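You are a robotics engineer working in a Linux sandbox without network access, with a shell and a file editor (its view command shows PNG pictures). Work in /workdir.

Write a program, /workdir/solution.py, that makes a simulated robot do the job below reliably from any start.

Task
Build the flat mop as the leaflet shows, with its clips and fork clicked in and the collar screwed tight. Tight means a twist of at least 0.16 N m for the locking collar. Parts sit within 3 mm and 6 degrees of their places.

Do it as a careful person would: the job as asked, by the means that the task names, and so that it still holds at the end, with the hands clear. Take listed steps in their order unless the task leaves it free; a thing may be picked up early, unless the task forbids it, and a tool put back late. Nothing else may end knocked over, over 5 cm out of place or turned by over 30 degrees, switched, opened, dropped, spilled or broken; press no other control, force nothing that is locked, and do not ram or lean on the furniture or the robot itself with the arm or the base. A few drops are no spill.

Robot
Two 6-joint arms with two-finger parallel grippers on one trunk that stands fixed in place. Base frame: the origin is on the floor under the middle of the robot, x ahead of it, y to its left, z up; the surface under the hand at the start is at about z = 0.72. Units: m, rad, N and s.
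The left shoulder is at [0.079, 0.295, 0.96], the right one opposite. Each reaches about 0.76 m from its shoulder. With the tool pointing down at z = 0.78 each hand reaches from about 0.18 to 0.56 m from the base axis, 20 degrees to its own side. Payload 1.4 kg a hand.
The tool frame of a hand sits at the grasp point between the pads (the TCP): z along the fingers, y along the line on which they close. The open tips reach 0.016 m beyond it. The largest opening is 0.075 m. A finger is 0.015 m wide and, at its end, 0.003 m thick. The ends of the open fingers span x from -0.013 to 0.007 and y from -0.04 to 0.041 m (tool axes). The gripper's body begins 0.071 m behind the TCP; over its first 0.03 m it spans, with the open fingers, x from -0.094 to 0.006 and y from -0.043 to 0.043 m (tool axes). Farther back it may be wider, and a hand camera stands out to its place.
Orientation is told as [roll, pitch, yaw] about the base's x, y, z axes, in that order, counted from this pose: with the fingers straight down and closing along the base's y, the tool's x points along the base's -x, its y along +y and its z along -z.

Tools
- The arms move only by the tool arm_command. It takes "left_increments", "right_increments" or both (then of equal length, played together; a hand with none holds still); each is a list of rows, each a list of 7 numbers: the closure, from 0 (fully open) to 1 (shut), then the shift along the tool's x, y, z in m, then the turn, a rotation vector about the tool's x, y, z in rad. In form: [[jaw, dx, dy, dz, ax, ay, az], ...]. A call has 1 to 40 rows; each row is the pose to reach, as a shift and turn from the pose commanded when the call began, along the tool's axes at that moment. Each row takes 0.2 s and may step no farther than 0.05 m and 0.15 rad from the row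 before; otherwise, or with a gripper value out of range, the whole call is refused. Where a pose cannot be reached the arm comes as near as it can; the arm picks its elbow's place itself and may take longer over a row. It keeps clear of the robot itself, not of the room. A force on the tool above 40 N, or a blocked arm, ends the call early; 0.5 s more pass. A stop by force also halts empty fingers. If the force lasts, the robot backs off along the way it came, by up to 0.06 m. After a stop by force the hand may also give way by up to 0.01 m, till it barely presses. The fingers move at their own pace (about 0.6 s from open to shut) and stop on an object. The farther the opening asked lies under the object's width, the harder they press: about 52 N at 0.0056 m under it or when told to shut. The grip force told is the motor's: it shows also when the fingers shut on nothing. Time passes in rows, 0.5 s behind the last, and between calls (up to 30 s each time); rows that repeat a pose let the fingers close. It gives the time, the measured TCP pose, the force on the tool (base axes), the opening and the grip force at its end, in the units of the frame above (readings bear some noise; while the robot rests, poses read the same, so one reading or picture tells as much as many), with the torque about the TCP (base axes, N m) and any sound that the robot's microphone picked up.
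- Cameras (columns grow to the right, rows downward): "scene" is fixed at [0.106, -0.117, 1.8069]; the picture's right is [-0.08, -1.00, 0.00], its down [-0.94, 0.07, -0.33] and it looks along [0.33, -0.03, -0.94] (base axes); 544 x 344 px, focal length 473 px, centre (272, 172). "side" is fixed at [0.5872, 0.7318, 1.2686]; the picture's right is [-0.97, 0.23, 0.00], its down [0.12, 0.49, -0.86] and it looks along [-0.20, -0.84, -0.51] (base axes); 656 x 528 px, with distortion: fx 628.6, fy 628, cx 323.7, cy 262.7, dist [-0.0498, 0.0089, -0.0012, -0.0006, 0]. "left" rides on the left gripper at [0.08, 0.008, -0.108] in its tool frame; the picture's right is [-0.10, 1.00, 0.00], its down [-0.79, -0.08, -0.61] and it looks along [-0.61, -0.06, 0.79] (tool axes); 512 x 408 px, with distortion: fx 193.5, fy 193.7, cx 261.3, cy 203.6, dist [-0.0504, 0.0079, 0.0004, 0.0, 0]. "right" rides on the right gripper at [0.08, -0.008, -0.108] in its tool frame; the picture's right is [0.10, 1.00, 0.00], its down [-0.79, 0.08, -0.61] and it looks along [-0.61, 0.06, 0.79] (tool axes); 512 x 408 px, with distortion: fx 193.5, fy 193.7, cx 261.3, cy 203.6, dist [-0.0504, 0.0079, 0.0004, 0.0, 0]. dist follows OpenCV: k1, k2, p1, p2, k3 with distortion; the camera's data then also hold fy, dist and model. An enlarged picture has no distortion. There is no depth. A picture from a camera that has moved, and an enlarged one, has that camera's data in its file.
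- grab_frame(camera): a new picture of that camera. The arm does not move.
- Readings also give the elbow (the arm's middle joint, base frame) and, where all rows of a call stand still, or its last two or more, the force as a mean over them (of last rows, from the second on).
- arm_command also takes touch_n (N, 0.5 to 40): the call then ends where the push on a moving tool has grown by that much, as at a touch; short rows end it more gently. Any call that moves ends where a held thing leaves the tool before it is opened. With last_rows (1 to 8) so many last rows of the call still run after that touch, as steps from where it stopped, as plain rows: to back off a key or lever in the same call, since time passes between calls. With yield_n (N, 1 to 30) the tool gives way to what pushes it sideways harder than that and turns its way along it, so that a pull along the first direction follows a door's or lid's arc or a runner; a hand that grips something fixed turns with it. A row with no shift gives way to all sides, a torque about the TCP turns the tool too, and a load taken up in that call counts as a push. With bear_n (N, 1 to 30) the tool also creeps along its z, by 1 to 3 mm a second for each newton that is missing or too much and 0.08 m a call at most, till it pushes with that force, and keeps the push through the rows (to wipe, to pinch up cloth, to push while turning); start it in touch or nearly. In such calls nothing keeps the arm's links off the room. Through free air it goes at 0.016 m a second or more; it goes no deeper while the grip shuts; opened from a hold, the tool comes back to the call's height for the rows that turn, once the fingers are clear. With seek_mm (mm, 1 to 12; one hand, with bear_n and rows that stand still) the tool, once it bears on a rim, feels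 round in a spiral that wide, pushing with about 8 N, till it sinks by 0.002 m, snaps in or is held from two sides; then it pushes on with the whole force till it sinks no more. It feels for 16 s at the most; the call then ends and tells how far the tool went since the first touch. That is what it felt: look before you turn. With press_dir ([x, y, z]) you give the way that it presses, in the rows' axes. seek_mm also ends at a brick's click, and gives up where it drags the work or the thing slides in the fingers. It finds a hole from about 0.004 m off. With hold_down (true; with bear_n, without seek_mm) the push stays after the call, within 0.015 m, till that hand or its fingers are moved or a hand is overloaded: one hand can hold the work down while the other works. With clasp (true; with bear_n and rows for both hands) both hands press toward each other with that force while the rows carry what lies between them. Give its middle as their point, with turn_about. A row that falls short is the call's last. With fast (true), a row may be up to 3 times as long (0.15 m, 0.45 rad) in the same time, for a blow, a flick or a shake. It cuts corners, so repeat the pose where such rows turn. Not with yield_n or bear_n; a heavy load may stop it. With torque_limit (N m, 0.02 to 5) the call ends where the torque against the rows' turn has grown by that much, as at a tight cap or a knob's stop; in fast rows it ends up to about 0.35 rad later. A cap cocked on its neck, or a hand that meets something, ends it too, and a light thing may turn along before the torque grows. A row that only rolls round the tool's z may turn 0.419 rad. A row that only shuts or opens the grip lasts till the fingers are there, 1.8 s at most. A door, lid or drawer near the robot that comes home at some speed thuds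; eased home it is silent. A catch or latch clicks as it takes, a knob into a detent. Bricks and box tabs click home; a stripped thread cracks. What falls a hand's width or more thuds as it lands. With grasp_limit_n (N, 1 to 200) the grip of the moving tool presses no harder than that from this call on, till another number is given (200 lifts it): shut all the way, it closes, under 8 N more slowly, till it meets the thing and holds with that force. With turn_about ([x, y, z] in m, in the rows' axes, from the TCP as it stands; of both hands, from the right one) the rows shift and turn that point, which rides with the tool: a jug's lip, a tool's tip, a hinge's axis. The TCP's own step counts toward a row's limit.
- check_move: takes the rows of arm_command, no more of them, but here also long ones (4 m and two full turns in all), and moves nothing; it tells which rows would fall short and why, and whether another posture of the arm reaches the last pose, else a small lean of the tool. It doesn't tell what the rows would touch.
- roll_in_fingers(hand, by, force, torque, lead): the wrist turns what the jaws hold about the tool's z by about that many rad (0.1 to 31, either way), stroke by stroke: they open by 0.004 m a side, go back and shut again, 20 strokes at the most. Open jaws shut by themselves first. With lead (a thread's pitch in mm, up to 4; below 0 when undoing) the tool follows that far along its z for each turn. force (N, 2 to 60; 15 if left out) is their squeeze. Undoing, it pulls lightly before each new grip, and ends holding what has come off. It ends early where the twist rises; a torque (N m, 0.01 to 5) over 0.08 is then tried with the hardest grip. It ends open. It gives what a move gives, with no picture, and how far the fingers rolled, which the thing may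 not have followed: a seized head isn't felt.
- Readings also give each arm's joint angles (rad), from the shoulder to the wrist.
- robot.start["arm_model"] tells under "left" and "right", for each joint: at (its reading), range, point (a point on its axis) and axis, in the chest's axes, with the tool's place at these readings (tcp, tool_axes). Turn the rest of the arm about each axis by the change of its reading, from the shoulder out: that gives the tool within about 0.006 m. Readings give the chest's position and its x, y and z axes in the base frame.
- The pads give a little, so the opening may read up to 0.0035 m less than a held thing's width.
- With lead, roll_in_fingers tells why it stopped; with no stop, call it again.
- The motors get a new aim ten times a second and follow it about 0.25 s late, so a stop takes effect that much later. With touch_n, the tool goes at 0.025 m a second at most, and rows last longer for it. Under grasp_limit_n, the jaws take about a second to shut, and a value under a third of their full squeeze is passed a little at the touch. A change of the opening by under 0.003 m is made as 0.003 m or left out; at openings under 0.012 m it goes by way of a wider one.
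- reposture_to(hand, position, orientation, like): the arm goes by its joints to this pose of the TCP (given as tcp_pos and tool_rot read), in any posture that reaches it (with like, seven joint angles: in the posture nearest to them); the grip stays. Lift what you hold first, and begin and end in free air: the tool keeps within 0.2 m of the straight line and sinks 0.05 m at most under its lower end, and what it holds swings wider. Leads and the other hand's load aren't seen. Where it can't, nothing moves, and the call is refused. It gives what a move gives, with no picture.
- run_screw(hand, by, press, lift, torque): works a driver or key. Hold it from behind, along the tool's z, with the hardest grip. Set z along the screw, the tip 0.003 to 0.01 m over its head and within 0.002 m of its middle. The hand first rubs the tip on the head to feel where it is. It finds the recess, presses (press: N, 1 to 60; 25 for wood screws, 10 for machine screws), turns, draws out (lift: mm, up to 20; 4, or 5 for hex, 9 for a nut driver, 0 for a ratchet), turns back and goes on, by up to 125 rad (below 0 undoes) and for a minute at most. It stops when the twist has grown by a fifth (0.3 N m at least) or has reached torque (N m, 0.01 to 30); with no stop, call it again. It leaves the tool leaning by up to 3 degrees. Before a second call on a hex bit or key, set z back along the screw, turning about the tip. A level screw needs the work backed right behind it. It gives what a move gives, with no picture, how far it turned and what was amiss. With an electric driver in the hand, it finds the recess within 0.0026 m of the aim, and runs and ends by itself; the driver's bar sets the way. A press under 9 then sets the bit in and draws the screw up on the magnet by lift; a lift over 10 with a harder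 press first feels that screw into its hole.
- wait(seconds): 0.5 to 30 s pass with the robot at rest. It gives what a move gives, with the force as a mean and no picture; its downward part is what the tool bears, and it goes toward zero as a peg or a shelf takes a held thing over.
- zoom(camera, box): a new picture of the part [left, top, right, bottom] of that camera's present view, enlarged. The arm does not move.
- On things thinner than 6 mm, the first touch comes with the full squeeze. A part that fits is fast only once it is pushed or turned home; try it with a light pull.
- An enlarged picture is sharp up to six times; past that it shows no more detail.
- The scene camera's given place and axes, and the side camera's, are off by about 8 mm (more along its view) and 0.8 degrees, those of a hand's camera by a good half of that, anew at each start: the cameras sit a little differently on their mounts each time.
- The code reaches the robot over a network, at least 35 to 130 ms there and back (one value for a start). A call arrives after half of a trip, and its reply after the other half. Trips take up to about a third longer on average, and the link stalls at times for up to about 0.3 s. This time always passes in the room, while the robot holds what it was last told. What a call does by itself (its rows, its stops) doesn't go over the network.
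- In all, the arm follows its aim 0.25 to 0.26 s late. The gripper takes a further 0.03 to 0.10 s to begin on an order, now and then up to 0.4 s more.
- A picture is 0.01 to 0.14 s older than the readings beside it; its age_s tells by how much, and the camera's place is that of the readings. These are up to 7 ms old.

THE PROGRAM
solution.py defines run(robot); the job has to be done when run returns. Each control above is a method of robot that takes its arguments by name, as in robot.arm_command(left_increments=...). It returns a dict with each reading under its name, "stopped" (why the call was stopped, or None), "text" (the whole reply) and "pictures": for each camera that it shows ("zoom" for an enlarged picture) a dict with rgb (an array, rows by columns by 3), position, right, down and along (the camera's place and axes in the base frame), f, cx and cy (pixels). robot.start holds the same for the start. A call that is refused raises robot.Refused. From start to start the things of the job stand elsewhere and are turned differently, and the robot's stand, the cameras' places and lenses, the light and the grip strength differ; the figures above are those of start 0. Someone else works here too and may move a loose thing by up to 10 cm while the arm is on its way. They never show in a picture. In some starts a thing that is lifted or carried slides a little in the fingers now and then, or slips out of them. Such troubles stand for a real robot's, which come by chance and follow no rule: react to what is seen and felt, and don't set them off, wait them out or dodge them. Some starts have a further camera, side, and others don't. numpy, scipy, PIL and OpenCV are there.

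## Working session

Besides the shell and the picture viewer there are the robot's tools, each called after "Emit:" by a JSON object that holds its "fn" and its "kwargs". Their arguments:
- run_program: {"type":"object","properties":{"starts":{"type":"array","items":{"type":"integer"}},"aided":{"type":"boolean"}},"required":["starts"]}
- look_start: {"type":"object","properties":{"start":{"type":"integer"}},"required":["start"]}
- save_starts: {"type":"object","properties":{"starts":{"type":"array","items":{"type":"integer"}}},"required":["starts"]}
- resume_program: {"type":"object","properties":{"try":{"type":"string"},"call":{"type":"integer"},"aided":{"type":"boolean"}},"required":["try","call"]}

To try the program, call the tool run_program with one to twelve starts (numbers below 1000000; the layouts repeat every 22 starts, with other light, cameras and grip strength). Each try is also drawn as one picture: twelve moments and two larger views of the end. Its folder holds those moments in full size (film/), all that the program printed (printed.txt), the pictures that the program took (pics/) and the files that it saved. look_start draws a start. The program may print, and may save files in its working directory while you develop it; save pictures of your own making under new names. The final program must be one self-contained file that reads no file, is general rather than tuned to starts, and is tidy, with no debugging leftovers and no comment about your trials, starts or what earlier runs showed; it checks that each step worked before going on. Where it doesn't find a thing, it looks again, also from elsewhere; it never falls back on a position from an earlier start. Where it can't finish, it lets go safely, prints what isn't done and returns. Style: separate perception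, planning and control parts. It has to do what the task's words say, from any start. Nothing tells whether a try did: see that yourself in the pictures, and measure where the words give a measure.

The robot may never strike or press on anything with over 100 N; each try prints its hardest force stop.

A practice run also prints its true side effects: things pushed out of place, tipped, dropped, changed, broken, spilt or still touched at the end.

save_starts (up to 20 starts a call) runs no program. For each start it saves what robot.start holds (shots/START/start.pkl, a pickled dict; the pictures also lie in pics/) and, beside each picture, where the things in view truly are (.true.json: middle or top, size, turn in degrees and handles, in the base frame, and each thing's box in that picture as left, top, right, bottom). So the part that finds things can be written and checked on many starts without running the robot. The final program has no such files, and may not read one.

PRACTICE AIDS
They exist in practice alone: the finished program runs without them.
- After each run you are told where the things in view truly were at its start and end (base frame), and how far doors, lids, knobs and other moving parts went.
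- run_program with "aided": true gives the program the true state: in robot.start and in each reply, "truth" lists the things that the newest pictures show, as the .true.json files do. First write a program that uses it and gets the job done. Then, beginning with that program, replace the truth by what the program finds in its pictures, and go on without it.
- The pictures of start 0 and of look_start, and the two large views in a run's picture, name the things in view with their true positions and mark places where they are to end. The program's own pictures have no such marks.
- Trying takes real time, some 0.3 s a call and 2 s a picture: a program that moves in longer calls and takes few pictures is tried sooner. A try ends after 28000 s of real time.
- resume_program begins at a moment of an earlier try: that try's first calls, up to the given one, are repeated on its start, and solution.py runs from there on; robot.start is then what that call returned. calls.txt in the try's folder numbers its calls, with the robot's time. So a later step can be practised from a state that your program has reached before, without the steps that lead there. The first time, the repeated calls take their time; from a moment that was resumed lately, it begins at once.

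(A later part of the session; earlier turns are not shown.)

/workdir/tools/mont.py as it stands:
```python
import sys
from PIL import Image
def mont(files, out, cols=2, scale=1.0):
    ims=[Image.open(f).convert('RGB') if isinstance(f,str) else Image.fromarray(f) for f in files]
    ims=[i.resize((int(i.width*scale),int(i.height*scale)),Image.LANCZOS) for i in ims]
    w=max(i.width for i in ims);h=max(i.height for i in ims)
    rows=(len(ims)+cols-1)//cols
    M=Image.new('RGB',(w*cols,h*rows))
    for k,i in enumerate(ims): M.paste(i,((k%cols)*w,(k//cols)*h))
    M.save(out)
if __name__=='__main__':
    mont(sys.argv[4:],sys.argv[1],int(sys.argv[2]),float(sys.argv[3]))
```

```bash
cd /workdir; cat src/h_control.py src/i_worker.py
```

```text
# =============================================================================
# Control: the arms
# =============================================================================

ROW_SHIFT, ROW_TURN, MOST_ROWS = 0.04, 0.11, 40


def eased(count):
    """Shares of a way for that many rows, the first and last ones shorter."""
    steps = np.minimum(np.minimum(np.arange(count), np.arange(count)[::-1]) + 1.0, 2)
    return np.cumsum(steps) / steps.sum()


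def joint_rows(hand, start, goal, pace=1.0):
    shares = np.linspace(0, 1, 41)
    T = forward(hand, start + np.outer(shares, goal - start))
    turns = Rotation.from_matrix(T[1:, :3, :3] @ T[:-1, :3, :3].transpose(0, 2, 1)).magnitude()
    effort = np.maximum(np.linalg.norm(np.diff(T[:, :3, 3], axis=0), axis=1) / ROW_SHIFT, turns / ROW_TURN) / pace
    effort = np.r_[0, np.cumsum(effort + 1e-9)]
    shares = np.interp(eased(int(effort[-1]) + 2) * effort[-1], effort, shares)
    return list(forward(hand, start + np.outer(shares, goal - start)))


def line_rows(start, goal, step=0.012):
    way = gap(start, goal)
    count = int(max(np.linalg.norm(way[:3]) / step, np.linalg.norm(way[3:]) / (0.6 * ROW_TURN))) + 1
    return [nudge(start, way * (k + 1) / count) for k in range(count)]


class Arm:
    """One soft arm. It is told true poses, which its calibration turns into those of its readings.

    Its aim is the pose last commanded; the sounds heard during its calls are kept.
    """

    def __init__(self, link, hand, calibration):
        self.link, self.hand, self.calibration = link, hand, calibration
        self.closure, self.aim, self.heard = 1 - self.width / WIDEST, self.reading, []

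    def read(self, name):
        return np.array(self.link.readings[f"{self.hand}_{name}"], float)

    @property
    def reading(self):
        return pose(Rotation.from_euler("xyz", self.read("tool_rot")).as_matrix() @ TOOL_DOWN, self.read("tcp_pos"))

    @property
    def tool(self):
        return self.calibration.tool(self.hand, self.reading)

    @property
    def joints(self):
        return inverse(self.hand, self.tool)[0]

    @property
    def width(self):
        return float(self.read("gripper_width"))

    @property
    def push(self):
        """The force that the tool exerts."""
        return -self.read("wrist_force")

    def posture(self, tool=None):
        """The joint readings, now or when the tool has this pose."""
        return inverse(self.hand, self.reading if tool is None else self.calibration.reading(self.hand, tool))[0]

    def play(self, aims, may_stop=False, **options):
        """Runs through the aims in as many calls as they need; tells whether nothing stopped the arm."""
        while len(aims):
            steps = inv(self.aim) @ np.array(aims[:MOST_ROWS])
            turns = Rotation.from_matrix(steps[:, :3, :3]).as_rotvec()
            count = np.argmax(np.r_[np.linalg.norm(turns, axis=1), np.inf] > 2)
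            rows = np.c_[np.full(len(steps), np.clip(self.closure, 0, 1)), steps[:, :3, 3], turns][:count]
            reply = self.link.call("arm_command", **{f"{self.hand}_increments": rows.tolist()}, **options)
            self.heard += re.findall(r"heard: (.*)", reply["text"])
            self.aim, aims = aims[count - 1], aims[count:]
            if reply["stopped"] or "out of reach" in reply["text"]:
                self.aim = self.reading
            if reply["stopped"]:
                if not may_stop:
                    raise Trouble(f"the {self.hand} arm {reply['stopped']}")
                return False
        return True

    def follow(self, postures, pace=1.0, **options):
        postures = [inverse(self.hand, self.aim)[0], *postures]
        aims = [T for a, b in zip(postures, postures[1:]) for T in joint_rows(self.hand, a, b, pace)]
        return self.play(aims + aims[-1:] * 2, **options)

    def travel(self, route):
        self.follow([self.posture(T) for T in forward(self.hand, route[1:])])

    def slide(self, tool, step=0.012, **options):
        """Goes straight to a pose, keeping the lead that the aim has now; tells whether no touch ended it."""
        lead = gap(self.reading, self.aim)
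        aims = [nudge(self.calibration.reading(self.hand, T), lead) for T in line_rows(self.tool, tool, step)]
        return self.play(aims + aims[-1:] * 2, **options)

    def exert(self, force, point, torque=0 * Z, anchor=None):
        """Leans on what the hand touches so as to exert about this force at a point; tells whether the arm could."""
        q = self.posture(anchor)
        return self.follow([q + give(self.hand, q, point, force, torque)], 0.3, may_stop=True)

    def relax(self):
        self.follow([self.posture()], 0.4)

    def open_to(self, width, **options):
        self.closure = 1 - min(width, WIDEST) / WIDEST
        self.play([self.aim], **options)


class Approach:
    """Stops of an arm near one pose, each with a run-up in which every joint moves as it will along the way.

    So play and friction act alike at each stop, and what the aim must lead by is learnt from the earlier ones.
    """

    def __init__(self, arm, tool, way):
        back = arm.posture(shift(-0.012 * unit(way)) @ tool) - arm.posture(tool)
        self.arm, self.way, self.leads = arm, unit(way), []
        self.run_up = np.where(back < -0.002, -1, 1) * np.clip(np.abs(back), 0.018, 0.07)

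    def settle(self, tool, tolerance=np.inf, point=PADS):
        """Comes to the pose, again and again till a point of the tool is that near its line."""
        arm, goal = self.arm, self.arm.posture(tool)
        for attempt in range(6):
            aim = goal + (np.mean(self.leads[-4:], axis=0) if self.leads else 0)
            arm.follow([aim + self.run_up, aim + self.run_up, aim], 0.5)
            self.leads.append(aim - arm.posture())
            miss = apply(arm.tool, point) - apply(tool, point)
            note("   settle", miss * 1000)
            if np.hypot(np.linalg.norm(np.cross(miss, self.way)), miss @ self.way / 4) < tolerance * (1 + attempt / 4):
                break


class Link:
    """The connection to the robot, with its newest readings."""

    def __init__(self, robot):
        self.robot, self.readings = robot, robot.start

    def call(self, name, **arguments):
        try:
            reply = getattr(self.robot, name)(**arguments)
        except self.robot.Refused as refusal:
            raise Trouble(f"{name} was refused: {refusal}") from refusal
        if "left_tcp_pos" in reply:
            self.readings = reply
        return reply
# =============================================================================
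# Control: looking around, taking and putting down
# =============================================================================

class Worker:
    """Moves the arms among the things on the table and keeps the world up to date."""

    def __init__(self, robot):
        self.link, calibration = Link(robot), Calibration()
        self.arms = {hand: Arm(self.link, hand, calibration) for hand in HANDS}
        self.cameras, self.world = Cameras(self.link, self.arms), World(calibration)
        self.load = None
        self.unknown = []

    def space(self, hand):
        return Space(hand, self.world.calibration.errors(hand), self.world.obstacles() + self.unknown,
                     self.arms[other_hand(hand)].joints)

    def cargo(self, hand):
        return self.load.cloud if self.load and self.load.hand == hand else None

    def travel(self, hand, joints):
        arm = self.arms[hand]
        route = self.space(hand).route(arm.joints, joints, arm.width, self.cargo(hand))
        if route is None:
            raise Trouble(f"the {hand} arm finds no free way")
        arm.travel(route)

    def park(self, *hands):
        for hand in hands:
            if joint_distance(self.arms[hand].joints, parked(hand)) > 0.03:
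                self.travel(hand, parked(hand))

    def go(self, hand, tool):
        self.park(other_hand(hand))
        self.travel(hand, inverse(hand, tool)[0])

    def wake(self):
        """Parks the arms over whatever lies below them, and fits the cameras and the arms to the scene."""
        world, cameras = self.world, self.cameras
        for hand, arm in self.arms.items():
            self.unknown = [box((0.3, -1, 0), (1, 1, min(arm.tool[2, 3] - 0.03, 0.99)))]
            world.wall = min(-0.62, arm.tool[1, 3] - 0.1)
            if arm.width < WIDEST - 2 * MM:
                arm.open_to(WIDEST)
            self.park(hand)
        wide = [cameras.balance(name) for name in HANDS + ("scene",)][-1]
        world.calibration.loosen_plate(0, find_plate(cameras, wide))
        mounted = {hand: cameras.fit_mount(hand) for hand in HANDS}
        seen = world.plate
        for hand in HANDS:
            sight_plate(cameras, world, hand, 0.05)
        cameras.mounts["scene"] = shift((world.plate - seen)[:3, 3]) @ cameras.mounts["scene"]
        wide.camera = cameras.pose("scene")
        world.leaflet = next(iter(search(LEAFLET, [wide], world.built_things(), 1, doubt=10)), None)
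        tiles = cameras.tiles("scene")
        world.wall = right_edge(bare_table(tiles))
        world.stand = next(iter(search(STAND, tiles, world.fixtures(), 1, doubt=6)), None)
        self.unknown = [box((0.15, -1, 0), (1, 1, TABLE_Z + 0.085))]
        if world.stand:
            self.unknown.append(drum(((0.04, 0), (0.04, 0.23)), world.stand.pose, 12))
        for hand in HANDS:
            self.calibrate(hand, mounted[hand])
        self.unknown = []

    def calibrate(self, hand, mounted):
        """Looks at the plate from postures that differ as much as they can."""
        arm = self.arms[hand]
        self.park(other_hand(hand))
        choices = viewpoints(self.space(hand), self.world.plate[:3, 3], (0.25, 0.3, 0.36, 0.43, 0.5), WIDEST)
        visited = [arm.joints]
        for _ in range(4 if choices else 0):
            visited.append(max(choices, key=lambda q: min(np.linalg.norm(q - other) for other in visited)))
            self.travel(hand, visited[-1])
            mounted = mounted or self.cameras.fit_mount(hand)
            sight_plate(self.cameras, self.world, hand, 0.03 if len(visited) < 4 else 0.012)

    def survey(self, steps):
        """Finds the plate, the stand and the parts that these steps need."""
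        world, cameras = self.world, self.cameras
        self.park(*HANDS)
        seen = PLATE.twin_near(find_plate(cameras, cameras.look("scene")), world.plate)
        world.loose = []
        world.calibration.loosen_plate(0.02, seen)
        sight_plate(cameras, world, "right", 0.03)
        correction = gap(seen, world.plate) * (1, 1, 1, 0, 0, 1)
        cameras.mounts["scene"] = nudge(shift(seen[:3, 3]), correction) @ shift(-seen[:3, 3]) @ cameras.mounts["scene"]
        views = cameras.tiles("scene")
        world.bare = bare_table(views)
        world.stand = None
        world.stand = next(iter(search(STAND, views, world.fixtures(), 1)), None)
        kinds = [step.kind for step in steps]
        if TUBE in kinds:
            world.loose.append(Thing(TUBE, world.stand.pose @ shift(STAND_FLOOR * Z)))
        for kind in (CLIP, COLLAR, PIN, FORK, SOCKET):
            if kind in kinds:
                world.loose += search(kind, views, world.fixtures() + world.loose, kinds.count(kind))[:kinds.count(kind)]

    def pick(self, step, thing):
        """Takes a part as the plan for its step says, after a close look at it."""
        for _ in range(4):
            visit = plan_pick(self.world, step, thing)
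            arm, planned = self.arms[visit.hand], thing.pose
            self.park(other_hand(arm.hand))
            arm.open_to(visit.grasp.width + FINGER_GAP)
            hover = visit.tool @ shift(-STAND_OFF * Z)
            self.go(arm.hand, hover)
            approach = Approach(arm, hover, hover[:3, 2])
            approach.settle(hover)
            fit = sight_thing(self.cameras, self.world, arm.hand, thing, 0.02)
            thing.pose = thing.kind.twin_near(fit.pose, planned)
            tool = thing.pose @ inv(planned) @ visit.tool
            change = gap(visit.tool, tool)
            if np.linalg.norm(change[:3]) < 10 * MM and np.linalg.norm(change[3:]) < 6 * DEG:
                break
        else:
            raise Trouble(f"the {thing.kind.name} does not keep its place")
        approach.settle(tool @ shift(-STAND_OFF * Z), 1 * MM)
        arm.slide(tool, 0.006)
        note("pick miss", gap(tool, arm.tool)[:3] * 1000)
        if np.linalg.norm(gap(arm.tool, tool)[:3]) > 5 * MM:
            raise Trouble(f"the fingers met something on the way to the {thing.kind.name}")
        in_hand = inv(arm.tool) @ thing.pose
        arm.open_to(0)
        if abs(arm.width + 1.5 * MM - visit.grasp.width) > 5 * MM:
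            raise Trouble(f"the fingers missed the {thing.kind.name}")
        self.world.loose.remove(thing)
        in_hand[1, 3] = inv(visit.grasp.tool)[1, 3]
        self.load = Load(arm.hand, thing.kind, in_hand, visit.grasp.width)
        arm.slide(shift(visit.station.out) @ arm.tool, 0.008)
        self.check_load(afresh=True)

    def check_load(self, afresh=False, also=()):
        """Measures how the part sits in the fingers; gives the view, which also holds the further points."""
        load, arm = self.load, self.arms[self.load.hand]
        corners = apply(arm.tool @ load.pose, load.kind.hull.corners)
        view = self.cameras.look(load.hand, np.vstack([around(point, 0.01) for point in (*corners, *also)]))
        load.pose = sight_load(view, arm.tool, load, self.world.blockers(), afresh)
        return view

    def let_go(self):
        """Opens the fingers and draws them back; the part's pose is given."""
        load, self.load = self.load, None
        arm = self.arms[load.hand]
        part = arm.tool @ load.pose
        arm.open_to(load.width + FINGER_GAP * 0.8)
        arm.slide(arm.tool @ shift(-STAND_OFF * Z), 0.008)
        return part

    def put_down(self, visit):
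        """Sets the held part down at a station on the way, and looks where it has come to lie."""
        load, arm = self.load, self.arms[visit.hand]
        hover = shift(visit.station.out) @ visit.tool
        self.go(arm.hand, hover)
        self.check_load()
        tool = visit.pose @ inv(load.pose)
        Approach(arm, tool, -Z).settle(shift(0.01 * Z) @ tool, 2 * MM)
        arm.slide(shift(-3 * MM * Z) @ tool, 0.002)
        note("down", gap(tool, arm.tool)[:3] * 1000, arm.push)
        arm.relax()
        thing = Thing(load.kind, self.let_go())
        self.world.loose.append(thing)
        thing.pose = sight_thing(self.cameras, self.world, arm.hand, thing, 0.01).pose
        return thing

    def line_up(self, step, visit, tolerance=0.55 * MM):
        """Brings the held part by sight to just before its seat; gives the seat's pose."""
        load, arm = self.load, self.arms[visit.hand]
        before = shift(-(step.depth + HOVER) * step.way)
        tip = step.way * (load.kind.hull.corners @ step.way).max()
        seat = visit.pose
        way = seat[:3, :3] @ step.way
        target = shift(-6 * MM * way) @ seat @ before @ inv(load.pose)
        self.go(arm.hand, shift(-0.008 * way) @ target)
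        approach = Approach(arm, target, way)
        for attempt in range(5):
            approach.settle(target, 0.45 * MM if attempt else np.inf, apply(load.pose, tip))
            close_up = self.check_load(also=[apply(seat @ before, tip) + 0.012 * way])
            plate = sight_plate(self.cameras, self.world, arm.hand, 0, [close_up], load)
            part = arm.tool @ load.pose
            seat = load.kind.twin_near(plate @ visit.station.seat, part)
            target = seat @ before @ inv(load.pose)
            miss = apply(inv(seat @ before) @ part, tip) - tip
            aside, lean = np.linalg.norm(np.cross(miss, step.way)), np.linalg.norm(gap(part, seat)[3:])
            note("line", attempt, miss * 1000, gap(part, seat)[3:] / DEG)
            if aside < tolerance * (1 + attempt / 4) and lean < 1.5 * DEG and abs(miss @ step.way) < 2 * MM:
                break
        return seat, approach

    def line_up_collar(self, step, visit):
        """Brings the collar over the tube, whose top it would hide from there and is so seen from beside it."""
        load, arm = self.load, self.arms[visit.hand]
        before = shift((step.depth + HOVER) * Z)
        top = apply(self.world.plate @ TUBE_SEAT, TUBE_LENGTH * Z)
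        look = beside(self.space(arm.hand), visit.pose @ before @ inv(load.pose), load, top)
        self.go(arm.hand, shift(0.01 * Z) @ look)
        approach = Approach(arm, look, -Z)
        approach.settle(look)
        view = self.check_load(also=[top - 0.04 * Z, *around(top, 0.015)])
        blockers = Thing(COLLAR, arm.tool @ load.pose).solids
        plate = sight_plate(self.cameras, self.world, arm.hand, 0.01, (), load)
        view.camera = self.cameras.pose(arm.hand)
        seat = COLLAR.twin_near(sight_tube(view, plate @ TUBE_SEAT, blockers) @ inv(TUBE_SEAT) @ COLLAR_SEAT, visit.pose)
        target = seat @ before @ inv(load.pose)
        arm.slide(shift(0.008 * Z) @ target)
        approach.settle(target, 0.5 * MM)
        return seat, approach
```

```bash
cd /workdir; cat src/j_main.py tools/x_debug.py tools/x_exp.py tools/build.py tools/D.py tools/p1.py
```

```text
def note(*a): pass
# =============================================================================
# Control: fitting the parts
# =============================================================================

HOPS = [mm((0, 0), (1.4, 0), (-1.4, 0)), mm((0, 0), (2.8, 0), (-2.8, 0), (0, 1.3), (0, -1.3)),
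        mm((1.4, 1.3), (-1.4, -1.3), (1.4, -1.3), (-1.4, 1.3)), mm((0, 0), (4.2, 0), (-4.2, 0))]


class Fitter(Worker):
    """Puts parts into their seats."""

    def lacking(self, step, seat):
        """How far the held part still has to go to a seat's pose, by the arm's readings."""
        return (seat - self.arms[self.load.hand].tool @ self.load.pose)[:3, 3] @ seat[:3, :3] @ step.way

    def enter(self, step, visit):
        """Feels for the opening: a part that lands on the rim is lifted and tried a little aside. Gives the seat."""
        arm = self.arms[visit.hand]
        for hops in HOPS:
            seat, approach = self.line_up(step, visit)
            start, way = arm.tool, approach.way
            sideways = np.c_[unit(np.cross(start[:3, 1], way)), start[:3, 1]]
            for hop in hops:
                if hop.any():
                    approach.settle(shift(sideways @ hop) @ start, 0.5 * MM)
                arm.slide(shift((self.lacking(step, seat) - step.depth + 0.012) * way) @ arm.tool, 0.003)
                note("IN", step.kind.name, hop * 1000, "entered", (step.depth - self.lacking(step, seat)) * 1000, arm.push)
                if step.depth - self.lacking(step, seat) < 7 * MM and step.kind is not PIN:
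                    arm.exert(4 * way, apply(arm.tool, PADS))
                    note("  nudged", (step.depth - self.lacking(step, seat)) * 1000, arm.push)
                if step.depth - self.lacking(step, seat) > 5.5 * MM:
                    return seat
                arm.relax()
                arm.slide(shift(-0.004 * way) @ start, 0.004)
            self.world.calibration.loosen_plate(2 * MM)
        raise Trouble(f"the {step.kind.name} does not go in")

    def bear(self, arm, point, forces):
        """Presses down harder and harder till there is a click; tells whether there was one."""
        for force in forces:
            able = arm.exert(-force * Z, apply(arm.tool, point))
            note("PRESS", force, apply(arm.tool, point) * 1000, arm.push, arm.heard)
            if arm.heard or not able:
                break
        arm.relax()
        return bool(arm.heard)

    def press(self, step, seat, short=0.0):
        """Pushes a part that lies that far short of its seat home with the fingertips; tells whether it clicked."""
        visit = plan_press(self.world, step, seat)
        arm, on_plate = self.arms[visit.hand], inv(self.world.plate) @ visit.tool
        way = visit.pose[:3, :3] @ step.way
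        self.park(other_hand(arm.hand))
        arm.open_to(visit.grasp.width)
        self.go(arm.hand, shift(0.025 * Z - (short + 0.015) * way) @ visit.tool)
        approach = Approach(arm, visit.tool, way)
        approach.settle(shift(0.012 * Z - (short + 0.013) * way) @ visit.tool)
        tool = sight_plate(self.cameras, self.world, arm.hand, 0.01) @ on_plate
        approach.settle(shift(-(short + 0.012) * way) @ tool, 1 * MM)
        arm.heard = []
        arm.slide(shift(4 * MM * way) @ tool, 0.003)
        note("pushed", gap(tool, arm.tool)[:3] * 1000, arm.push)
        clicked = step.kind is not PIN and self.bear(arm, FINGER_REACH * Z, (8, 16, 22, 28, 34))
        arm.slide(shift(-0.025 * way) @ arm.tool, 0.008)
        return clicked

    def insert(self, step, visit):
        arm = self.arms[visit.hand]
        arm.heard = []
        seat = self.enter(step, visit)
        way = seat[:3, :3] @ step.way
        if self.lacking(step, seat) > 2 * MM:
            arm.slide(shift((self.lacking(step, seat) + 2 * MM) * way) @ arm.tool, 0.003)
        note("LACK", self.lacking(step, seat) * 1000, arm.push)
        if step.presses:
            clicked = self.bear(arm, PADS, (9, 14, 18))
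        else:
            for f in ((2, 4) if step.kind is PIN else (4, 8)):
                arm.exert(f * way, apply(arm.tool, PADS)); note("LACK", f, self.lacking(step, seat) * 1000, arm.push, arm.heard)
            arm.relax()
        note("RELAX", self.lacking(step, seat) * 1000, arm.push)
        self.let_go()
        self.world.built.append((step.kind, visit.station.seat))
        self.world.calibration.loosen_plate(2 * MM)
        plate = sight_plate(self.cameras, self.world, arm.hand, 0.01)
        T = plate @ visit.station.seat
        view = self.cameras.look(arm.hand, np.vstack([around(c, 0.01) for c in apply(T, step.kind.hull.corners)]))
        fit = fit_edges(step.kind.shape, T, [view], belief(3 * MM, 3 * DEG), 4 * MM)
        _save(view, step.kind.shape, fit.pose, 'seated'); _record('seated', view=view, kind=step.kind.name, T=T, plate=plate)
        note("SEATED", gap(T, fit.pose) * np.r_[[1000] * 3, [1 / DEG] * 3], fit.score, _truth(step.kind, apply(T, step.kind.middle)))
        if step.presses and not clicked:
            note("PRESSED", self.press(step, visit.station.seat))


def do_step(worker, step):
    thing = min((thing for thing in worker.world.loose if thing.kind is step.kind), key=lambda thing: thing.middle[0])
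    for _ in range(5):
        worker.pick(step, thing)
        load = worker.load
        visit = plan_place(worker.world, step, load.hand, Grasp(inv(load.pose), load.width))
        if visit.station.seat is not None:
            checkpoint(worker, 'holding')
            return worker.insert(step, visit)
        thing = worker.put_down(visit)
import pickle, time, os, sys, traceback, json
np.set_printoptions(precision=2, suppress=True, linewidth=200)
_LOG = open('log.txt', 'w'); _N = [0]; _W = [None]; _TRUTH = {}; _FITS = []
def note(*a):
    print('[%d %.0fs]' % (_N[0], time.process_time()), *[('%.3f' % x if isinstance(x, float) else x) for x in a], file=_LOG, flush=True)
_call = Link.call
def _logged(self, name, **kw):
    _N[0] += 1
    r = _call(self, name, **kw)
    for t in r.get('truth', []):
        if 'size' in t: _TRUTH.setdefault(t['name'], []).append((_N[0], t))
    if name != 'zoom':
        h = 'left' if 'left_increments' in kw else 'right'
        opts = {k: v for k, v in kw.items() if 'increments' not in k}
        txt = r['text']; lines = [l for l in txt.split('\n') if not l.startswith(('left', 'right', 'time', 'chest'))]
        rows = kw.get(h + '_increments', [])
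        if opts or r['stopped'] or len(rows) == 1 or lines:
            note('  cmd', h, len(rows), {k: (np.round(v, 2) if isinstance(v, list) else v) for k, v in opts.items()}, 'F', np.array(r[h + '_wrist_force']), 'T', np.array(r[h + '_torque']), 'w %.1f' % (r[h + '_gripper_width'] * 1000), '|', ' / '.join(lines)[:400])
    return r
Link.call = _logged
KN={'mop plate':PLATE,'cloth clip':CLIP,'swivel fork':FORK,'handle socket':SOCKET,'pivot pin':PIN,'handle tube':TUBE,'locking collar':COLLAR,'handle stand':STAND}
def _truth(kind, middle):
    name = [n for n, k in KN.items() if k is kind]
    ts = _TRUTH.get(name[0], []) if name else []
    if not ts: return ''
    ts = [t for n, t in ts if n >= ts[-1][0] - (8 if kind is CLIP else 0)]
    t = min(ts[::-1], key=lambda t: np.linalg.norm(t['centre'] - middle))
    return 'err %s true %s yaw %s tilt %s' % (((middle - t['centre']) * 1000).round(1), t['centre'], t['yaw'], t['tilt'])
def _save(view, shape, T, txt, blockers=()):
    im = ((np.clip(view.image, 0, 255) / 255) ** 0.65 * 255).astype(np.uint8)
    e = visible_edges(shape, T, view, blockers)
    for p, w in zip(e.uv, e.weight): cv2.circle(im, (int(round(p[0])), int(round(p[1]))), 1, (0, 255, 0) if w == 1 else (255, 0, 255), -1)
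    cv2.putText(im, txt, (4, 22), 0, 0.7, (255, 255, 0), 2)
    cv2.imwrite('fit_%03d_%s.jpg' % (_N[0], txt.split()[0]), im[..., ::-1])
def _plain(x):
    if isinstance(x, View): return dict(_view=cv2.imencode('.png', x.rgb)[1], camera=x.camera, f=x.f, centre=x.centre, chroma=x.table_chroma, blockers=_plain(x.blockers))
    if isinstance(x, Solid): return dict(_solid=x.corners.astype(np.float32), planes=x.planes.astype(np.float32))
    if isinstance(x, (list, tuple)): return [_plain(y) for y in x]
    return x
_vinit = View.__init__
def _vkeep(self, rgb, *a, **k): _vinit(self, rgb, *a, **k); self.rgb = rgb
View.__init__ = _vkeep
def _record(tag, **k):
    os.makedirs('rec', exist_ok=True); pickle.dump({n: _plain(v) for n, v in k.items()}, open('rec/%03d_%s.pkl' % (_N[0], tag), 'wb'))
_fit = fit_edges
def fit_edges(shape, T, views, *a, **k):
    f = _fit(shape, T, views, *a, **k); _FITS.append((f, shape, views)); del _FITS[:-40]; return f
def _wrap(name, last=False):
    inner = globals()[name]
    def outer(*a, **k):
        del _FITS[:]
        res = None
        try:
            res = inner(*a, **k); return res
        finally:
            if _FITS:
                f, shape, views = _FITS[-1] if last else max(_FITS, key=lambda x: x[0].score)
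                if name == 'sight_load':
                    _record('load', view=a[0], tool=a[1], kind=a[2].kind.name, pose=a[2].pose, width=a[2].width, blockers=a[3], result=res, truth=_truth(a[2].kind, apply(a[1] @ a[2].pose, a[2].kind.middle)))
                    if res is not None: f = min((x[0] for x in _FITS), key=lambda f: np.abs(inv(a[1]) @ f.pose @ shift(-PADS) @ a[2].pose - res).max())
                if name == 'sight_thing':
                    _record('thing', view=views[0], kind=a[3].kind.name, pose=a[3].pose, result=f.pose, blockers=a[1].blockers(a[3]), truth=_truth(a[3].kind, apply(f.pose, a[3].kind.middle)))
                    if res is not None: f = res
                txt = '%s %.2f %.2f n%d' % (name.split('_')[1], f.support, f.colour, f.count)
                _save(views[-1], shape, f.pose, txt)
                extra = ''
                if name == 'sight_thing': extra = a[3].kind.name + ' ' + _truth(a[3].kind, apply(f.pose, a[3].kind.middle)) + ' yaw %.1f' % np.degrees(heading(f.pose[:3, 0]))
                if name == 'sight_tube': extra = gap(a[1], f.pose)[3:] / DEG; _record('tube', view=a[0], foot=a[1], blockers=a[2])
                if name == 'fit_plate': extra = _truth(PLATE, apply(f.pose, PLATE.middle)) + ' yaw %.1f' % np.degrees(heading(f.pose[:3, 0]))
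                if name == 'sight_load': extra = gap(a[1] @ shift(PADS), f.pose); extra = np.r_[extra[:3] @ a[1][:3, :3] * 1000, extra[3:] @ a[1][:3, :3] / DEG]
                note(' ', txt, extra)
    globals()[name] = outer
_wrap('sight_thing'); _wrap('sight_tube'); _wrap('fit_plate'); _wrap('sight_load'); _wrap('find_plate'); _wrap('fit_fingertips')
_first = Transfer.first_visit
def _first_logged(self, *a):
    v = _first(self, *a)
    note('plan', ','.join(u.hand[0] + '%d' % (np.degrees(np.arccos(-u.tool[2, 2].clip(-1, 1))) * np.sign(-u.tool[2, 0])) for u in self.chain), 'cost', float(self.total), 'at', v.tool[:3, 3])
    return v
Transfer.first_visit = _first_logged
_survey = Worker.survey
def _survey_logged(self, *a, **k):
    try: return _survey(self, *a, **k)
    finally:
        for t in self.world.loose + [self.world.stand, self.world.leaflet]:
            if t: note('  found', t.kind.name, t.score, t.middle, _truth(t.kind, t.middle))
        note('  wall', self.world.wall)
Worker.survey = _survey_logged
_KINDS = [PLATE, LEAFLET, STAND, CLIP, FORK, SOCKET, PIN, TUBE, COLLAR]
def checkpoint(w, tag):
    wd = w.world; th = lambda t: t and (_KINDS.index(t.kind), t.pose, t.score)
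    seats = [s for st in STEPS for s in st.seats]
    d = dict(n=_N[0], state=wd.calibration.state, spread=wd.calibration.spread, built=[(_KINDS.index(k), [i for i, s in enumerate(seats) if s is T][0]) for k, T in wd.built],
             loose=[th(t) for t in wd.loose], stand=th(wd.stand), leaflet=th(wd.leaflet), bare=wd.bare, wall=wd.wall, mounts=w.cameras.mounts, chromas=w.cameras.chromas,
             lenses={k: dict(v, rgb=np.zeros(v['rgb'].shape, bool)) for k, v in w.cameras.lenses.items()}, closure={h: a.closure for h, a in w.arms.items()}, aim={h: a.aim for h, a in w.arms.items()},
             load=w.load and (w.load.hand, _KINDS.index(w.load.kind), w.load.pose, w.load.width))
    import gzip; pickle.dump(d, gzip.open('ck_%03d.pkl' % _N[0], 'wb')); note('CHECKPOINT', tag)
def restore(robot, path):
    import gzip; d = pickle.load(gzip.open(path)); robot.start['pictures'] = d['lenses']; w = globals().get('Builder', Fitter)(robot); wd = w.world; _N[0] = d['n']
    th = lambda t: t and Thing(_KINDS[t[0]], t[1], t[2]); seats = [s for st in STEPS for s in st.seats]
    wd.calibration.state, wd.calibration.spread = d['state'], d['spread']; wd.built = [(_KINDS[k], seats[i]) for k, i in d['built']]
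    wd.loose = [th(t) for t in d['loose']]; wd.stand, wd.leaflet, wd.bare, wd.wall = th(d['stand']), th(d['leaflet']), d['bare'], d['wall']
    w.cameras.mounts, w.cameras.chromas = d['mounts'], d['chromas']
    for h, a in w.arms.items(): a.closure = d['closure'][h]; a.aim = d.get('aim', {}).get(h, a.aim)
    if d['load']: w.load = Load(d['load'][0], _KINDS[d['load'][1]], *d['load'][2:])
    return w
def guarded(f):
    def run(robot):
        try: f(robot)
        except Exception as e:
            note(traceback.format_exc()[-900:]); print('ended:', repr(e)[:150])
        note('END')
    return run
def tr(w, *kinds):
    out = []
    for t in w.link.readings.get('truth', []):
        if KN.get(t['name']) in kinds: out.append('%s %s y%s t%s' % (KN[t['name']].name, t['centre'], t['yaw'], t['tilt']))
    return ' ; '.join(out)
def tr2(w):
    d = {KN.get(t['name']): t for t in w.link.readings.get('truth', [])}
    return ' '.join('%s %s' % (k.name[:2], d[k]['yaw']) for k in (COLLAR, SOCKET, FORK, PLATE) if k in d) + ' z %s t %s' % (d[COLLAR]['centre'][2], d[COLLAR]['tilt'])

@guarded
def run(robot):
    w = restore(robot, '/workdir/runs/022_start0/ck_659.pkl')
    hand, local = plan_orbit(w.world, w.world.plate @ COLLAR_SEAT @ shift(0.008 * Z)); arm = w.arms[hand]
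    collar = w.world.plate @ COLLAR_SEAT; tools = collar @ local; centre = apply(collar, COLLAR_GRIP * Z)
    ap = Approach(arm, tools[0], tools[1][:3, 3] - tools[0][:3, 3]); ap.settle(tools[0], 0.7 * MM)
    arm.open_to(0, grasp_limit_n=200); T0 = arm.tool; centre = apply(T0, PADS)
    def aim(a, f):
        q = arm.posture(turn(-Z * a * DEG, centre) @ T0); return forward(hand, q + give(hand, q, centre, -f * Z))
    arm.follow([inverse(hand, aim(0, 9))[0]], 0.3)
    for a in [3, 6, 9] + list(np.arange(12, 60, 1.5)):
        arm.play([aim(a, 9)] * 3)
        note('a', float(a), 'yaw %.1f' % np.degrees(heading(T0[:3, 1]) - heading(arm.tool[:3, 1])), 'F', arm.push, 'T', arm.read('torque'), tr2(w), arm.heard)
        if arm.heard or arm.read('torque')[2] > 1.2: break
import glob,sys
def build(extra=None,out='/workdir/solution.py',upto=None):
    fs=[f for f in sorted(glob.glob('/workdir/src/[a-z]_*.py')) if upto is None or f.split('/')[-1][0]<=upto]
    s='\n\n'.join(open(f).read().strip('\n')+'\n' for f in fs)
    for e in (extra or []): s+='\n\n'+open(e).read()
    if out: open(out,'w').write(s)
    return s
if __name__=='__main__': build(sys.argv[1:])
from S import *
import os
def load(run): return pickle.load(open(run+'/log.pkl','rb'))
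RUNS=sorted(glob.glob('/workdir/runs/009_*')+glob.glob('/workdir/runs/010_*'))
G=lambda a,g=0.65:((np.asarray(a)/255.)**g*255).astype(np.uint8)
KN={'mop plate':PLATE,'cloth clip':CLIP,'swivel fork':FORK,'handle socket':SOCKET,'pivot pin':PIN,'handle tube':TUBE,'locking collar':COLLAR,'handle stand':STAND}
BY={k.name:k for k in KN.values()}
def campose(c): return pose(Rotation.from_matrix(np.c_[c['right'],c['down'],c['along']]).as_matrix(),c['position'])
def tpose(t):
    k=KN[t['name']]; R=rot(Z*t['yaw']*DEG)@(rot(X*np.pi/2) if t['tilt']>45 else np.eye(3)); return pose(R,t['centre']-R@k.middle)
def things(log): return [(KN[t['name']],tpose(t)) for l in log if l['tag']=='things' for t in l['things'] if t['name'] in KN]
def tchroma(log,cam):
    c=[l for l in log if l['tag']=='wide' and l['cam']==cam][0]['pic']; v=View(c['rgb'],campose(c),c['f'],(c['cx']-.5,c['cy']-.5),(0,0))
    uv=v.project(disc(0.2,0.01)+[0.45,-0.1,0.72]); uv=uv[v.shows(uv)]; a,b=chroma(sample(v.image,uv)); return np.median(a),np.median(b)
def mkview(log,l,cam=None):
    c=l['pic']; h=l['cam']; bl=[s.moved(l['read'][h]) for s in finger_solids(l['width'][h])] if h in HANDS else []
    v=View(c['rgb'],campose(c),c['f'],(c['cx']-.5,c['cy']-.5),tchroma(log,h),bl); v.rgb=c['rgb']
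    if cam is not None:
        D=cam@inv(v.camera); v.camera=cam; v.blockers=[s.moved(D) for s in v.blockers]
    return v
def overlay(v,shape,T,txt='',blockers=(),im=None,g=0.65):
    im=G(np.clip(v.image,0,255),g).copy() if im is None else im; e=visible_edges(shape,T,v,blockers)
    for p,w in zip(e.uv,e.weight): cv2.circle(im,(int(round(p[0])),int(round(p[1]))),1,(0,255,0) if w==1 else (255,0,255),-1)
    cv2.putText(im,txt,(4,24),0,0.8,(255,255,0),2); return im
def calibrated(r,log):
    pl=pickle.load(open('/tmp/plates.pkl','rb')); c=Calibration(); P=[T for k,T in things(log) if k is PLATE][0]; c.state[-3:]=P[0,3],P[1,3],heading(P[:3,0]); c.spread[-3:,-3:]=np.diag([4e-4,4e-4,.006])**2
    for i,l in enumerate(log):
        if l['tag']=='plate':
            h=l['cam']; rd=l['read'][h]; c.update(h,rd,Fit(c.tool(h,rd)@inv(rd)@pl[r,i][0],pl[r,i][1],1,1,99))
    return c
def calview(log,l,c):
    h=l['cam']; return mkview(log,l,c.tool(h,l['read'][h])@inv(l['read'][h])@campose(l['pic'])) if h in HANDS else mkview(log,l)
def _rich(x):
    if isinstance(x,dict) and '_view' in x:
        rgb=cv2.imdecode(x['_view'],1); v=View(rgb,x['camera'],x['f'],x['centre'],x['chroma'],_rich(x['blockers'])); v.rgb=rgb; return v
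    if isinstance(x,dict) and '_solid' in x: return Solid(x['_solid'].astype(float),x['planes'].astype(float))
    if isinstance(x,list): return [_rich(y) for y in x]
    return x
class Rec:
    def __init__(s,f):
        s.__dict__.update({k:_rich(v) for k,v in pickle.load(open(f,'rb')).items()}); s.file=f
        if hasattr(s,'kind'): s.kind=BY[s.kind]
def recs(pat,kind=None):
    out=[]
    for f in sorted(glob.glob('/workdir/runs/'+pat)):
        if kind is None or pickle.load(open(f,'rb')).get('kind')==kind: out.append(Rec(f))
    return out
def big(v,shape,T,scale=2,g=0.55,txt=''):
    im=cv2.resize(G(v.rgb,g),None,fx=scale,fy=scale,interpolation=cv2.INTER_CUBIC); e=visible_edges(shape,T,v)
    for p,w in zip((e.uv+.5)*scale-.5,e.weight): cv2.circle(im,(int(round(p[0])),int(round(p[1]))),1,(0,255,0) if w==1 else (0,0,255),-1)
    uv=v.project(apply(T,shape.corners))*scale; lo=np.maximum(uv.min(0)-25,0).astype(int); hi=(uv.max(0)+25).astype(int)
    im=im[lo[1]:hi[1],lo[0]:hi[0]].copy(); cv2.putText(im,txt,(4,18),0,0.55,(255,255,0),2); return im
def sheet(ims,cols,path='/workdir/view/a.png'):
    h=max(i.shape[0] for i in ims); w=max(i.shape[1] for i in ims); rows=-(-len(ims)//cols); S=np.zeros((h*rows,w*cols,3),np.uint8)
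    for k,i in enumerate(ims): S[k//cols*h:k//cols*h+i.shape[0],k%cols*w:k%cols*w+i.shape[1]]=i
    cv2.imwrite(path,S[...,::-1])
from D import *
import sys
def world_from(n):
    th=[]
    for f in glob.glob(f'/workdir/shots/{n}/pics/*.true.json'):
        for t in json.load(open(f))['things']:
            if t['name'] in KN and not any(np.allclose(t['centre'],u['centre']) and t['name']==u['name'] for u in th): th.append(t)
    c=Calibration(); w=World(c)
    for t in th:
        k=KN[t['name']]; T=tpose(t)
        if k is PIN: T=turn(Z*np.pi,t['centre'])@T
        if k is PLATE: c.loosen_plate(0,T)
        elif k is STAND: w.stand=Thing(k,T)
        else: w.loose.append(Thing(k,T))
    w.bare=(GRID[...,0]>0.2)&(GRID[...,0]<0.63)&(GRID[...,1]>-0.55)&(GRID[...,1]<0.25); w.wall=-0.7
    return w
if __name__=='__main__':
  for n in map(int,sys.argv[1:]):
    w=world_from(n); o=[]; t0=time.time()
    if not w.stand: print(n,'no stand'); continue
    for st in STEPS:
        ths=[t for t in w.loose if t.kind is st.kind]
        if not ths: w.built.append((st.kind,w.free_seats(st)[0])); o.append('?'); continue
        th=ths[0]; lift = STAND_HEIGHT + 0.01 if th.kind is TUBE else 0.03
        S=[Station(th.pose,lift*Z)]+seat_stations(w,st)+relay_stations(w,st.kind,th)
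        tr=Transfer(st.kind,S,spaces_for(w,th),st.kind.grasps)
        try:
            tr.first_visit(); seat=tr.chain[-1].station.seat
            o.append(st.kind.name[:2]+':'+','.join(v.hand[0]+'%d'%(np.degrees(np.arccos(-v.tool[2,2].clip(-1,1)))*np.sign(-v.tool[2,0])) for v in tr.chain))
        except Trouble: o.append(st.kind.name.upper()); seat=w.free_seats(st)[0]
        w.loose.remove(th); w.built.append((st.kind,seat))
    print(n,'%.0fs'%(time.time()-t0),*o,flush=True)
```

```bash
cd /workdir; ls runs runs/020_start0 | head -80; cat runs/020_start0/log.txt | cut -c1-220 | tail -50; cat tools/S.py tools/py; nproc
```

```text
runs:
002_start0
003_start0
004_start0
005_start0
006_start0
007_start1
007_start12
007_start7
008_start1
008_start12
008_start7
009_start1
009_start3
010_start11
010_start14
010_start15
010_start17
010_start18
010_start2
010_start5
010_start9
011_start0
012_start0
013_start0
014_start0
015_start0
016_start0
017_start0
018_start0
019_start0
020_start0
021_start0
022_start0
023_start0

runs/020_start0:
calls.txt
ck_535.pkl
film
film.png
fit_519_load.jpg
fit_520_plate.jpg
fit_520_tube.jpg
log.txt
pics
printed.txt
rec
solution.py
[516 1s] plan r-45 cost 1.665 at [ 0.46 -0.11  0.82]
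[518 1s]    settle [-2.75  1.12 -0.72]
[519 1s]   load 0.78 0.52 n105 [ 0.43  0.09  0.01 -0.13  2.21 -0.34]
[520 2s]   plate 0.69 0.84 n111 err [ 2.7 -1.1  0.5] true [0.458, -0.106, 0.729] yaw -88.0 tilt 0 yaw 91.4
[520 2s]   tube 0.96 0.90 n120 [-0.52  0.09 -0.6 ]
[522 2s]    settle [-0.69  0.76 -0.57]
[523 2s]    settle [-0.26 -0.15  0.52]
[524 2s] COLLAR entered 15.590 of 15.000 [ 0.4 -0.4 -0.6] tube [0.458, -0.106, 0.888] y-72.0 t0 ; collar [0.458, -0.106, 0.991] y171.0 t7
[525 2s] COLLAR entered 29.878 of 30.000 [0.7 0.2 0.1] tube [0.458, -0.106, 0.888] y-72.0 t0 ; collar [0.458, -0.106, 0.977] y171.0 t7
[526 2s] COLLAR entered 45.148 of 45.000 [-0.5 -0.1  0.3] tube [0.458, -0.105, 0.888] y-72.0 t0 ; collar [0.459, -0.106, 0.961] y171.0 t7
[527 2s] COLLAR entered 60.628 of 60.000 [-0.  -0.2 -0.6] tube [0.459, -0.106, 0.888] y-72.0 t0 ; collar [0.459, -0.107, 0.946] y171.0 t7
[528 2s] COLLAR entered 99.855 of 100.000 [-0.5 -0.3 -0.7] tube [0.458, -0.106, 0.888] y-72.0 t0 ; collar [0.459, -0.107, 0.907] y171.0 t7
[529 2s] COLLAR entered 139.144 of 140.000 [-0.3 -0.8 -0.6] tube [0.459, -0.106, 0.888] y-72.0 t0 ; collar [0.459, -0.107, 0.867] y171.0 t7
[530 2s] COLLAR entered 168.963 of 169.500 [-0.4 -0.6 -0.7] tube [0.459, -0.105, 0.888] y-72.0 t0 ; collar [0.46, -0.107, 0.837] y171.0 t7
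[531 2s] COLLAR 3 19.445 [-0.7 -0.6 -3.7] tube [0.459, -0.104, 0.888] y-72.0 t0 ; collar [0.459, -0.106, 0.837] y171.0 t6
[532 2s] COLLAR 6 18.163 [-1.3  1.  -6.2] tube [0.458, -0.103, 0.888] y-72.0 t1 ; collar [0.459, -0.105, 0.837] y171.0 t6
[534 2s]   cmd right 1 {} F [-1.   0.7  0.9] T [ 0.07 -0.04  0.01] w 55.2 | 
[535 2s] plate [0.458, -0.106, 0.729] y-88.0 t0 ; tube [0.458, -0.106, 0.888] y-72.0 t0 ; collar [0.458, -0.107, 0.826] y174.0 t0
[535 2s] CHECKPOINT end
[535 2s] END
import sys; sys.path.insert(0,'/workdir/tools')
import glob as _g
for _f in sorted(_g.glob('/workdir/src/[a-z]_*.py')): exec(compile(open(_f).read(),_f,'exec'))
from mont import mont
import pickle,time,glob,json
np.set_printoptions(precision=3,suppress=True,linewidth=170)
#!/bin/bash
OMP_NUM_THREADS=1 OPENBLAS_NUM_THREADS=1 PYTHONPATH=$PYTHONPATH:/workdir/tools exec python "$@"
2
```

```bash
cd /workdir; tail -32 runs/020_start0/solution.py; echo ------; tail -42 runs/021_start0/solution.py; cat runs/021_start0/log.txt | cut -c1-200 | head -50
```

```text
    if d['load']: w.load = Load(d['load'][0], _KINDS[d['load'][1]], *d['load'][2:])
    return w
def guarded(f):
    def run(robot):
        try: f(robot)
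        except Exception as e:
            note(traceback.format_exc()[-900:]); print('ended:', repr(e)[:150])
        note('END')
    return run


def tr(w, *kinds):
    out = []
    for t in w.link.readings.get('truth', []):
        if KN.get(t['name']) in kinds: out.append('%s %s y%s t%s' % (KN[t['name']].name, t['centre'], t['yaw'], t['tilt']))
    return ' ; '.join(out)
def collar_on(w, step, visit):
    arm = w.arms[visit.hand]
    seat, approach = w.line_up_collar(step, visit); way = approach.way
    for d in (0.015, 0.03, 0.045, 0.06, 0.1, 0.14, step.depth - 0.02):
        arm.slide(shift((w.lacking(step, seat) - step.depth + d) * way) @ arm.tool, 0.005)
        note('COLLAR entered', (step.depth - w.lacking(step, seat)) * 1000, 'of', d * 1000, arm.push, tr(w, COLLAR, TUBE))
        if step.depth - w.lacking(step, seat) < d - 0.007: return
    for f in (3, 6):
        arm.exert(-f * Z, apply(arm.tool, PADS)); note('COLLAR', f, w.lacking(step, seat) * 1000, arm.push, tr(w, COLLAR, TUBE))
    arm.relax(); w.let_go(); w.world.built.append((COLLAR, COLLAR_SEAT)); note(tr(w, COLLAR, TUBE, PLATE))
@guarded
def run(robot):
    w = restore(robot, '/workdir/runs/019_start0/ck_516.pkl'); load = w.load
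    visit = plan_place(w.world, STEPS[8], load.hand, Grasp(inv(load.pose), load.width))
    collar_on(w, STEPS[8], visit)
    checkpoint(w, 'end')
------


def tr(w, *kinds):
    out = []
    for t in w.link.readings.get('truth', []):
        if KN.get(t['name']) in kinds: out.append('%s %s y%s t%s' % (KN[t['name']].name, t['centre'], t['yaw'], t['tilt']))
    return ' ; '.join(out)
def stroke(w, hand, local, collar, press, grip, **opts):
    arm = w.arms[hand]; tools = collar @ local
    ap = Approach(arm, tools[0], tools[1][:3, 3] - tools[0][:3, 3]); ap.settle(tools[0], 0.7 * MM)
    lead = ap.leads[-1]
    arm.open_to(0, grasp_limit_n=grip); note(' gripped', arm.width * 1000, arm.read('gripper_force'), tr(w, COLLAR))
    centre = apply(collar, COLLAR_GRIP * Z)
    def aim(T, f):
        q = arm.posture(T); return forward(hand, q + lead * (f == 0) + give(hand, q, centre, -f * Z))
    arm.follow([inverse(hand, aim(tools[0], press))[0]], 0.3)
    half = len(tools) // 2
    for part in (tools[1:half], tools[half:]):
        aims = [aim(T, press) for T in part]
        ok = arm.play(aims + aims[-1:] * 2, may_stop=True, **opts)
        note(' turned', ok, 'yaw %.1f' % np.degrees(heading(arm.tool[:3, 1])), 'off', (apply(arm.tool, PADS) - centre) * 1000, 'F', arm.push, 'T', arm.read('torque'), tr(w, COLLAR, PLATE), arm.heard)
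        if not ok: break
    arm.relax(); arm.open_to(COLLAR_WIDTH + FINGER_GAP)
    arm.follow([arm.posture(T) for T in tools[::-4]] + [arm.posture(tools[0])])
@guarded
def run(robot):
    w = restore(robot, '/workdir/runs/020_start0/ck_535.pkl')
    on = COLLAR_SEAT @ shift(0.008 * Z)
    hand, local = plan_orbit(w.world, w.world.plate @ on); arm = w.arms[hand]
    arm.open_to(COLLAR_WIDTH + FINGER_GAP)
    w.go(hand, w.world.plate @ on @ local[0] @ shift(-0.04 * Z)); arm.slide(w.world.plate @ on @ local[0], 0.006)
    for k in range(7):
        w.world.calibration.loosen_plate(3 * MM)
        plate = sight_plate(w.cameras, w.world, hand, 0.01)
        T = plate @ on
        view = w.cameras.look(hand, np.vstack([around(c, 0.012) for c in apply(T, COLLAR.hull.corners)]))
        fit = fit_edges(COLLAR.shape, T, [view], belief(3 * MM, 1 * DEG), 3 * MM); _save(view, COLLAR.shape, fit.pose, 'collar'); _record('seated', view=view, kind='collar', T=T, plate=plate)
        note('K', k, 'collar', gap(T, fit.pose)[:3] * 1000, fit.score)
        on = on @ shift(Z * gap(T, fit.pose)[2])
        checkpoint(w, k)
        stroke(w, hand, local, plate @ on, 6, 10)
    checkpoint(w, 'end')
[536 2s]   cmd right 1 {} F [ 0.9  1.1 -1.5] T [ 0.06 -0.02 -0.01] w 59.2 | 
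[540 3s]   plate 0.88 0.82 n153 err [ 1.1  3.7 -0.2] true [0.458, -0.106, 0.729] yaw -88.0 tilt 0 yaw 91.9
[541 3s] K 0 collar [ 0.07 -1.05  2.01] 0.575
[541 3s] CHECKPOINT 0
[542 3s]    settle [-3.74 -0.11 -5.71]
[543 3s]    settle [-0.03  0.02  0.57]
[544 3s]   cmd right 1 {'grasp_limit_n': 10} F [-3.9  0.4  0.8] T [-0.09 -0.04 -0.07] w 38.2 | 
[544 3s]  gripped 38.200 12.3 collar [0.457, -0.107, 0.826] y174.0 t1
[546 3s]  turned True yaw 121.9 off [ 0.71 -0.1  -0.63] F [-2.9 -0.2 -4.2] T [-0.01 -0.06  0.04] plate [0.458, -0.106, 0.729] y-88.0 t0 ; collar [0.456, -0.106, 0.825] y114.0 t2 []
[547 3s]  turned True yaw 49.5 off [-0.45 -2.55 -1.68] F [-1.1  2.3 -5.5] T [ 0.1  -0.06  0.03] plate [0.458, -0.106, 0.729] y-88.0 t0 ; collar [0.455, -0.103, 0.825] y41.0 t3 []
[549 3s]   cmd right 1 {} F [ 0.8 -0.7  0.3] T [-0.03 -0.04 -0.01] w 59.1 | 
[552 3s]   plate 0.90 0.81 n158 err [1.9 1.5 0.1] true [0.458, -0.106, 0.729] yaw -88.0 tilt 0 yaw 91.5
[553 3s] K 1 collar [ 0.07  1.66 -0.26] 0.525
[553 3s] CHECKPOINT 1
[554 4s]    settle [-3.66 -0.24 -5.46]
[555 4s]    settle [-0.04 -0.82 -0.56]
[556 4s]    settle [ 0.04 -0.32 -0.95]
[557 4s]   cmd right 1 {'grasp_limit_n': 10} F [ 1.1 -0.9 -0.7] T [-0.04  0.02 -0.01] w 37.7 | 
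[557 4s]  gripped 37.700 11.1 collar [0.458, -0.107, 0.825] y43.0 t0
[559 4s]  turned True yaw 121.8 off [-0.08  0.41  0.32] F [-0.9  0.6 -4.2] T [ 0.02 -0.04  0.09] plate [0.458, -0.106, 0.729] y-88.0 t0 ; collar [0.457, -0.106, 0.824] y-16.0 t1 []
[560 4s]  turned True yaw 49.4 off [-1.5  -1.43 -1.06] F [-0.3  2.1 -5.8] T [-0.02 -0.06  0.04] plate [0.458, -0.106, 0.729] y-88.0 t0 ; collar [0.455, -0.105, 0.824] y-88.0 t2 []
[562 4s]   cmd right 1 {} F [0.7 1.4 0.1] T [-0.01 -0.08 -0.05] w 58.6 | 
[565 4s]   plate 0.90 0.78 n158 err [1.8 1.5 0.2] true [0.458, -0.106, 0.729] yaw -88.0 tilt 0 yaw 91.6
[566 4s] K 2 collar [-0.36  2.67 -0.78] 0.529
[566 4s] CHECKPOINT 2
[567 4s]    settle [-4.39 -0.67 -6.23]
[568 4s]    settle [1.02 0.66 1.1 ]
[569 4s]    settle [ 0.02 -0.25 -0.82]
[570 4s]   cmd right 1 {'grasp_limit_n': 10} F [1.4 0.2 0.9] T [0.05 0.05 0.02] w 38.3 | 
[570 4s]  gripped 38.300 14.3 collar [0.457, -0.107, 0.824] y-87.0 t0
[572 4s]  turned True yaw 122.0 off [-0.83  0.31 -1.04] F [-1.4  0.9 -4.3] T [ 0.07 -0.04  0.05] plate [0.458, -0.106, 0.729] y-88.0 t0 ; collar [0.457, -0.106, 0.823] y-146.0 t1 []
[573 4s]  turned True yaw 49.7 off [-2.22 -0.39 -2.31] F [-1.3  2.6 -4.9] T [ 0.01 -0.04  0.03] plate [0.458, -0.106, 0.729] y-88.0 t0 ; collar [0.456, -0.105, 0.822] y142.0 t2 []
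[575 4s]   cmd right 1 {} F [-0.1  0.   0. ] T [-0.05 -0.08 -0.01] w 59.3 | 
[578 4s]   plate 0.91 0.82 n153 err [ 2.  -0.9 -0.1] true [0.458, -0.106, 0.729] yaw -88.0 tilt 0 yaw 91.6
[579 5s] K 3 collar [-0.15  3.06 -1.92] 0.643
[579 5s] CHECKPOINT 3
[580 5s]    settle [-3.64  0.   -5.59]
[581 5s]    settle [ 0.17 -1.37 -0.3 ]
[582 5s]    settle [-0.05  0.83 -0.37]
[583 5s]   cmd right 1 {'grasp_limit_n': 10} F [-1.1  0.3  0.2] T [ 0.04  0.   -0.02] w 38.0 | 
[583 5s]  gripped 38.000 11.1 collar [0.457, -0.106, 0.823] y142.0 t0
[585 5s]  turned True yaw 122.2 off [-1.34  1.61 -0.8 ] F [-1.  -0.5 -5.1] T [ 0.02 -0.03  0.03] plate [0.458, -0.106, 0.729] y-88.0 t0 ; collar [0.458, -0.106, 0.822] y83.0 t0 []
[586 5s]  turned True yaw 49.9 off [-2.55  1.75 -2.32] F [ 0.7  3.7 -6.3] T [-0.01 -0.06  0.07] plate [0.458, -0.106, 0.729] y-88.0 t0 ; collar [0.456, -0.106, 0.821] y10.0 t1 []
[588 5s]   cmd right 1 {} F [1.3 0.2 0.5] T [-0.04 -0.05  0.  ] w 58.9 | 
[591 5s]   plate 0.90 0.85 n158 err [1.8 2.3 0. ] true [0.458, -0.106, 0.729] yaw -88.0 tilt 0 yaw 91.5
[592 5s] K 4 collar [ 0.05  1.33 -0.57] 0.586
[592 5s] CHECKPOINT 4
[593 5s]    settle [-3.87 -0.05 -5.81]
[594 5s]    settle [ 0.23 -0.43 -0.21]
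[595 5s]   cmd right 1 {'grasp_limit_n': 10} F [ 1.2 -0.8  0.1] T [-0.03  0.03  0.02] w 37.9 | 
```

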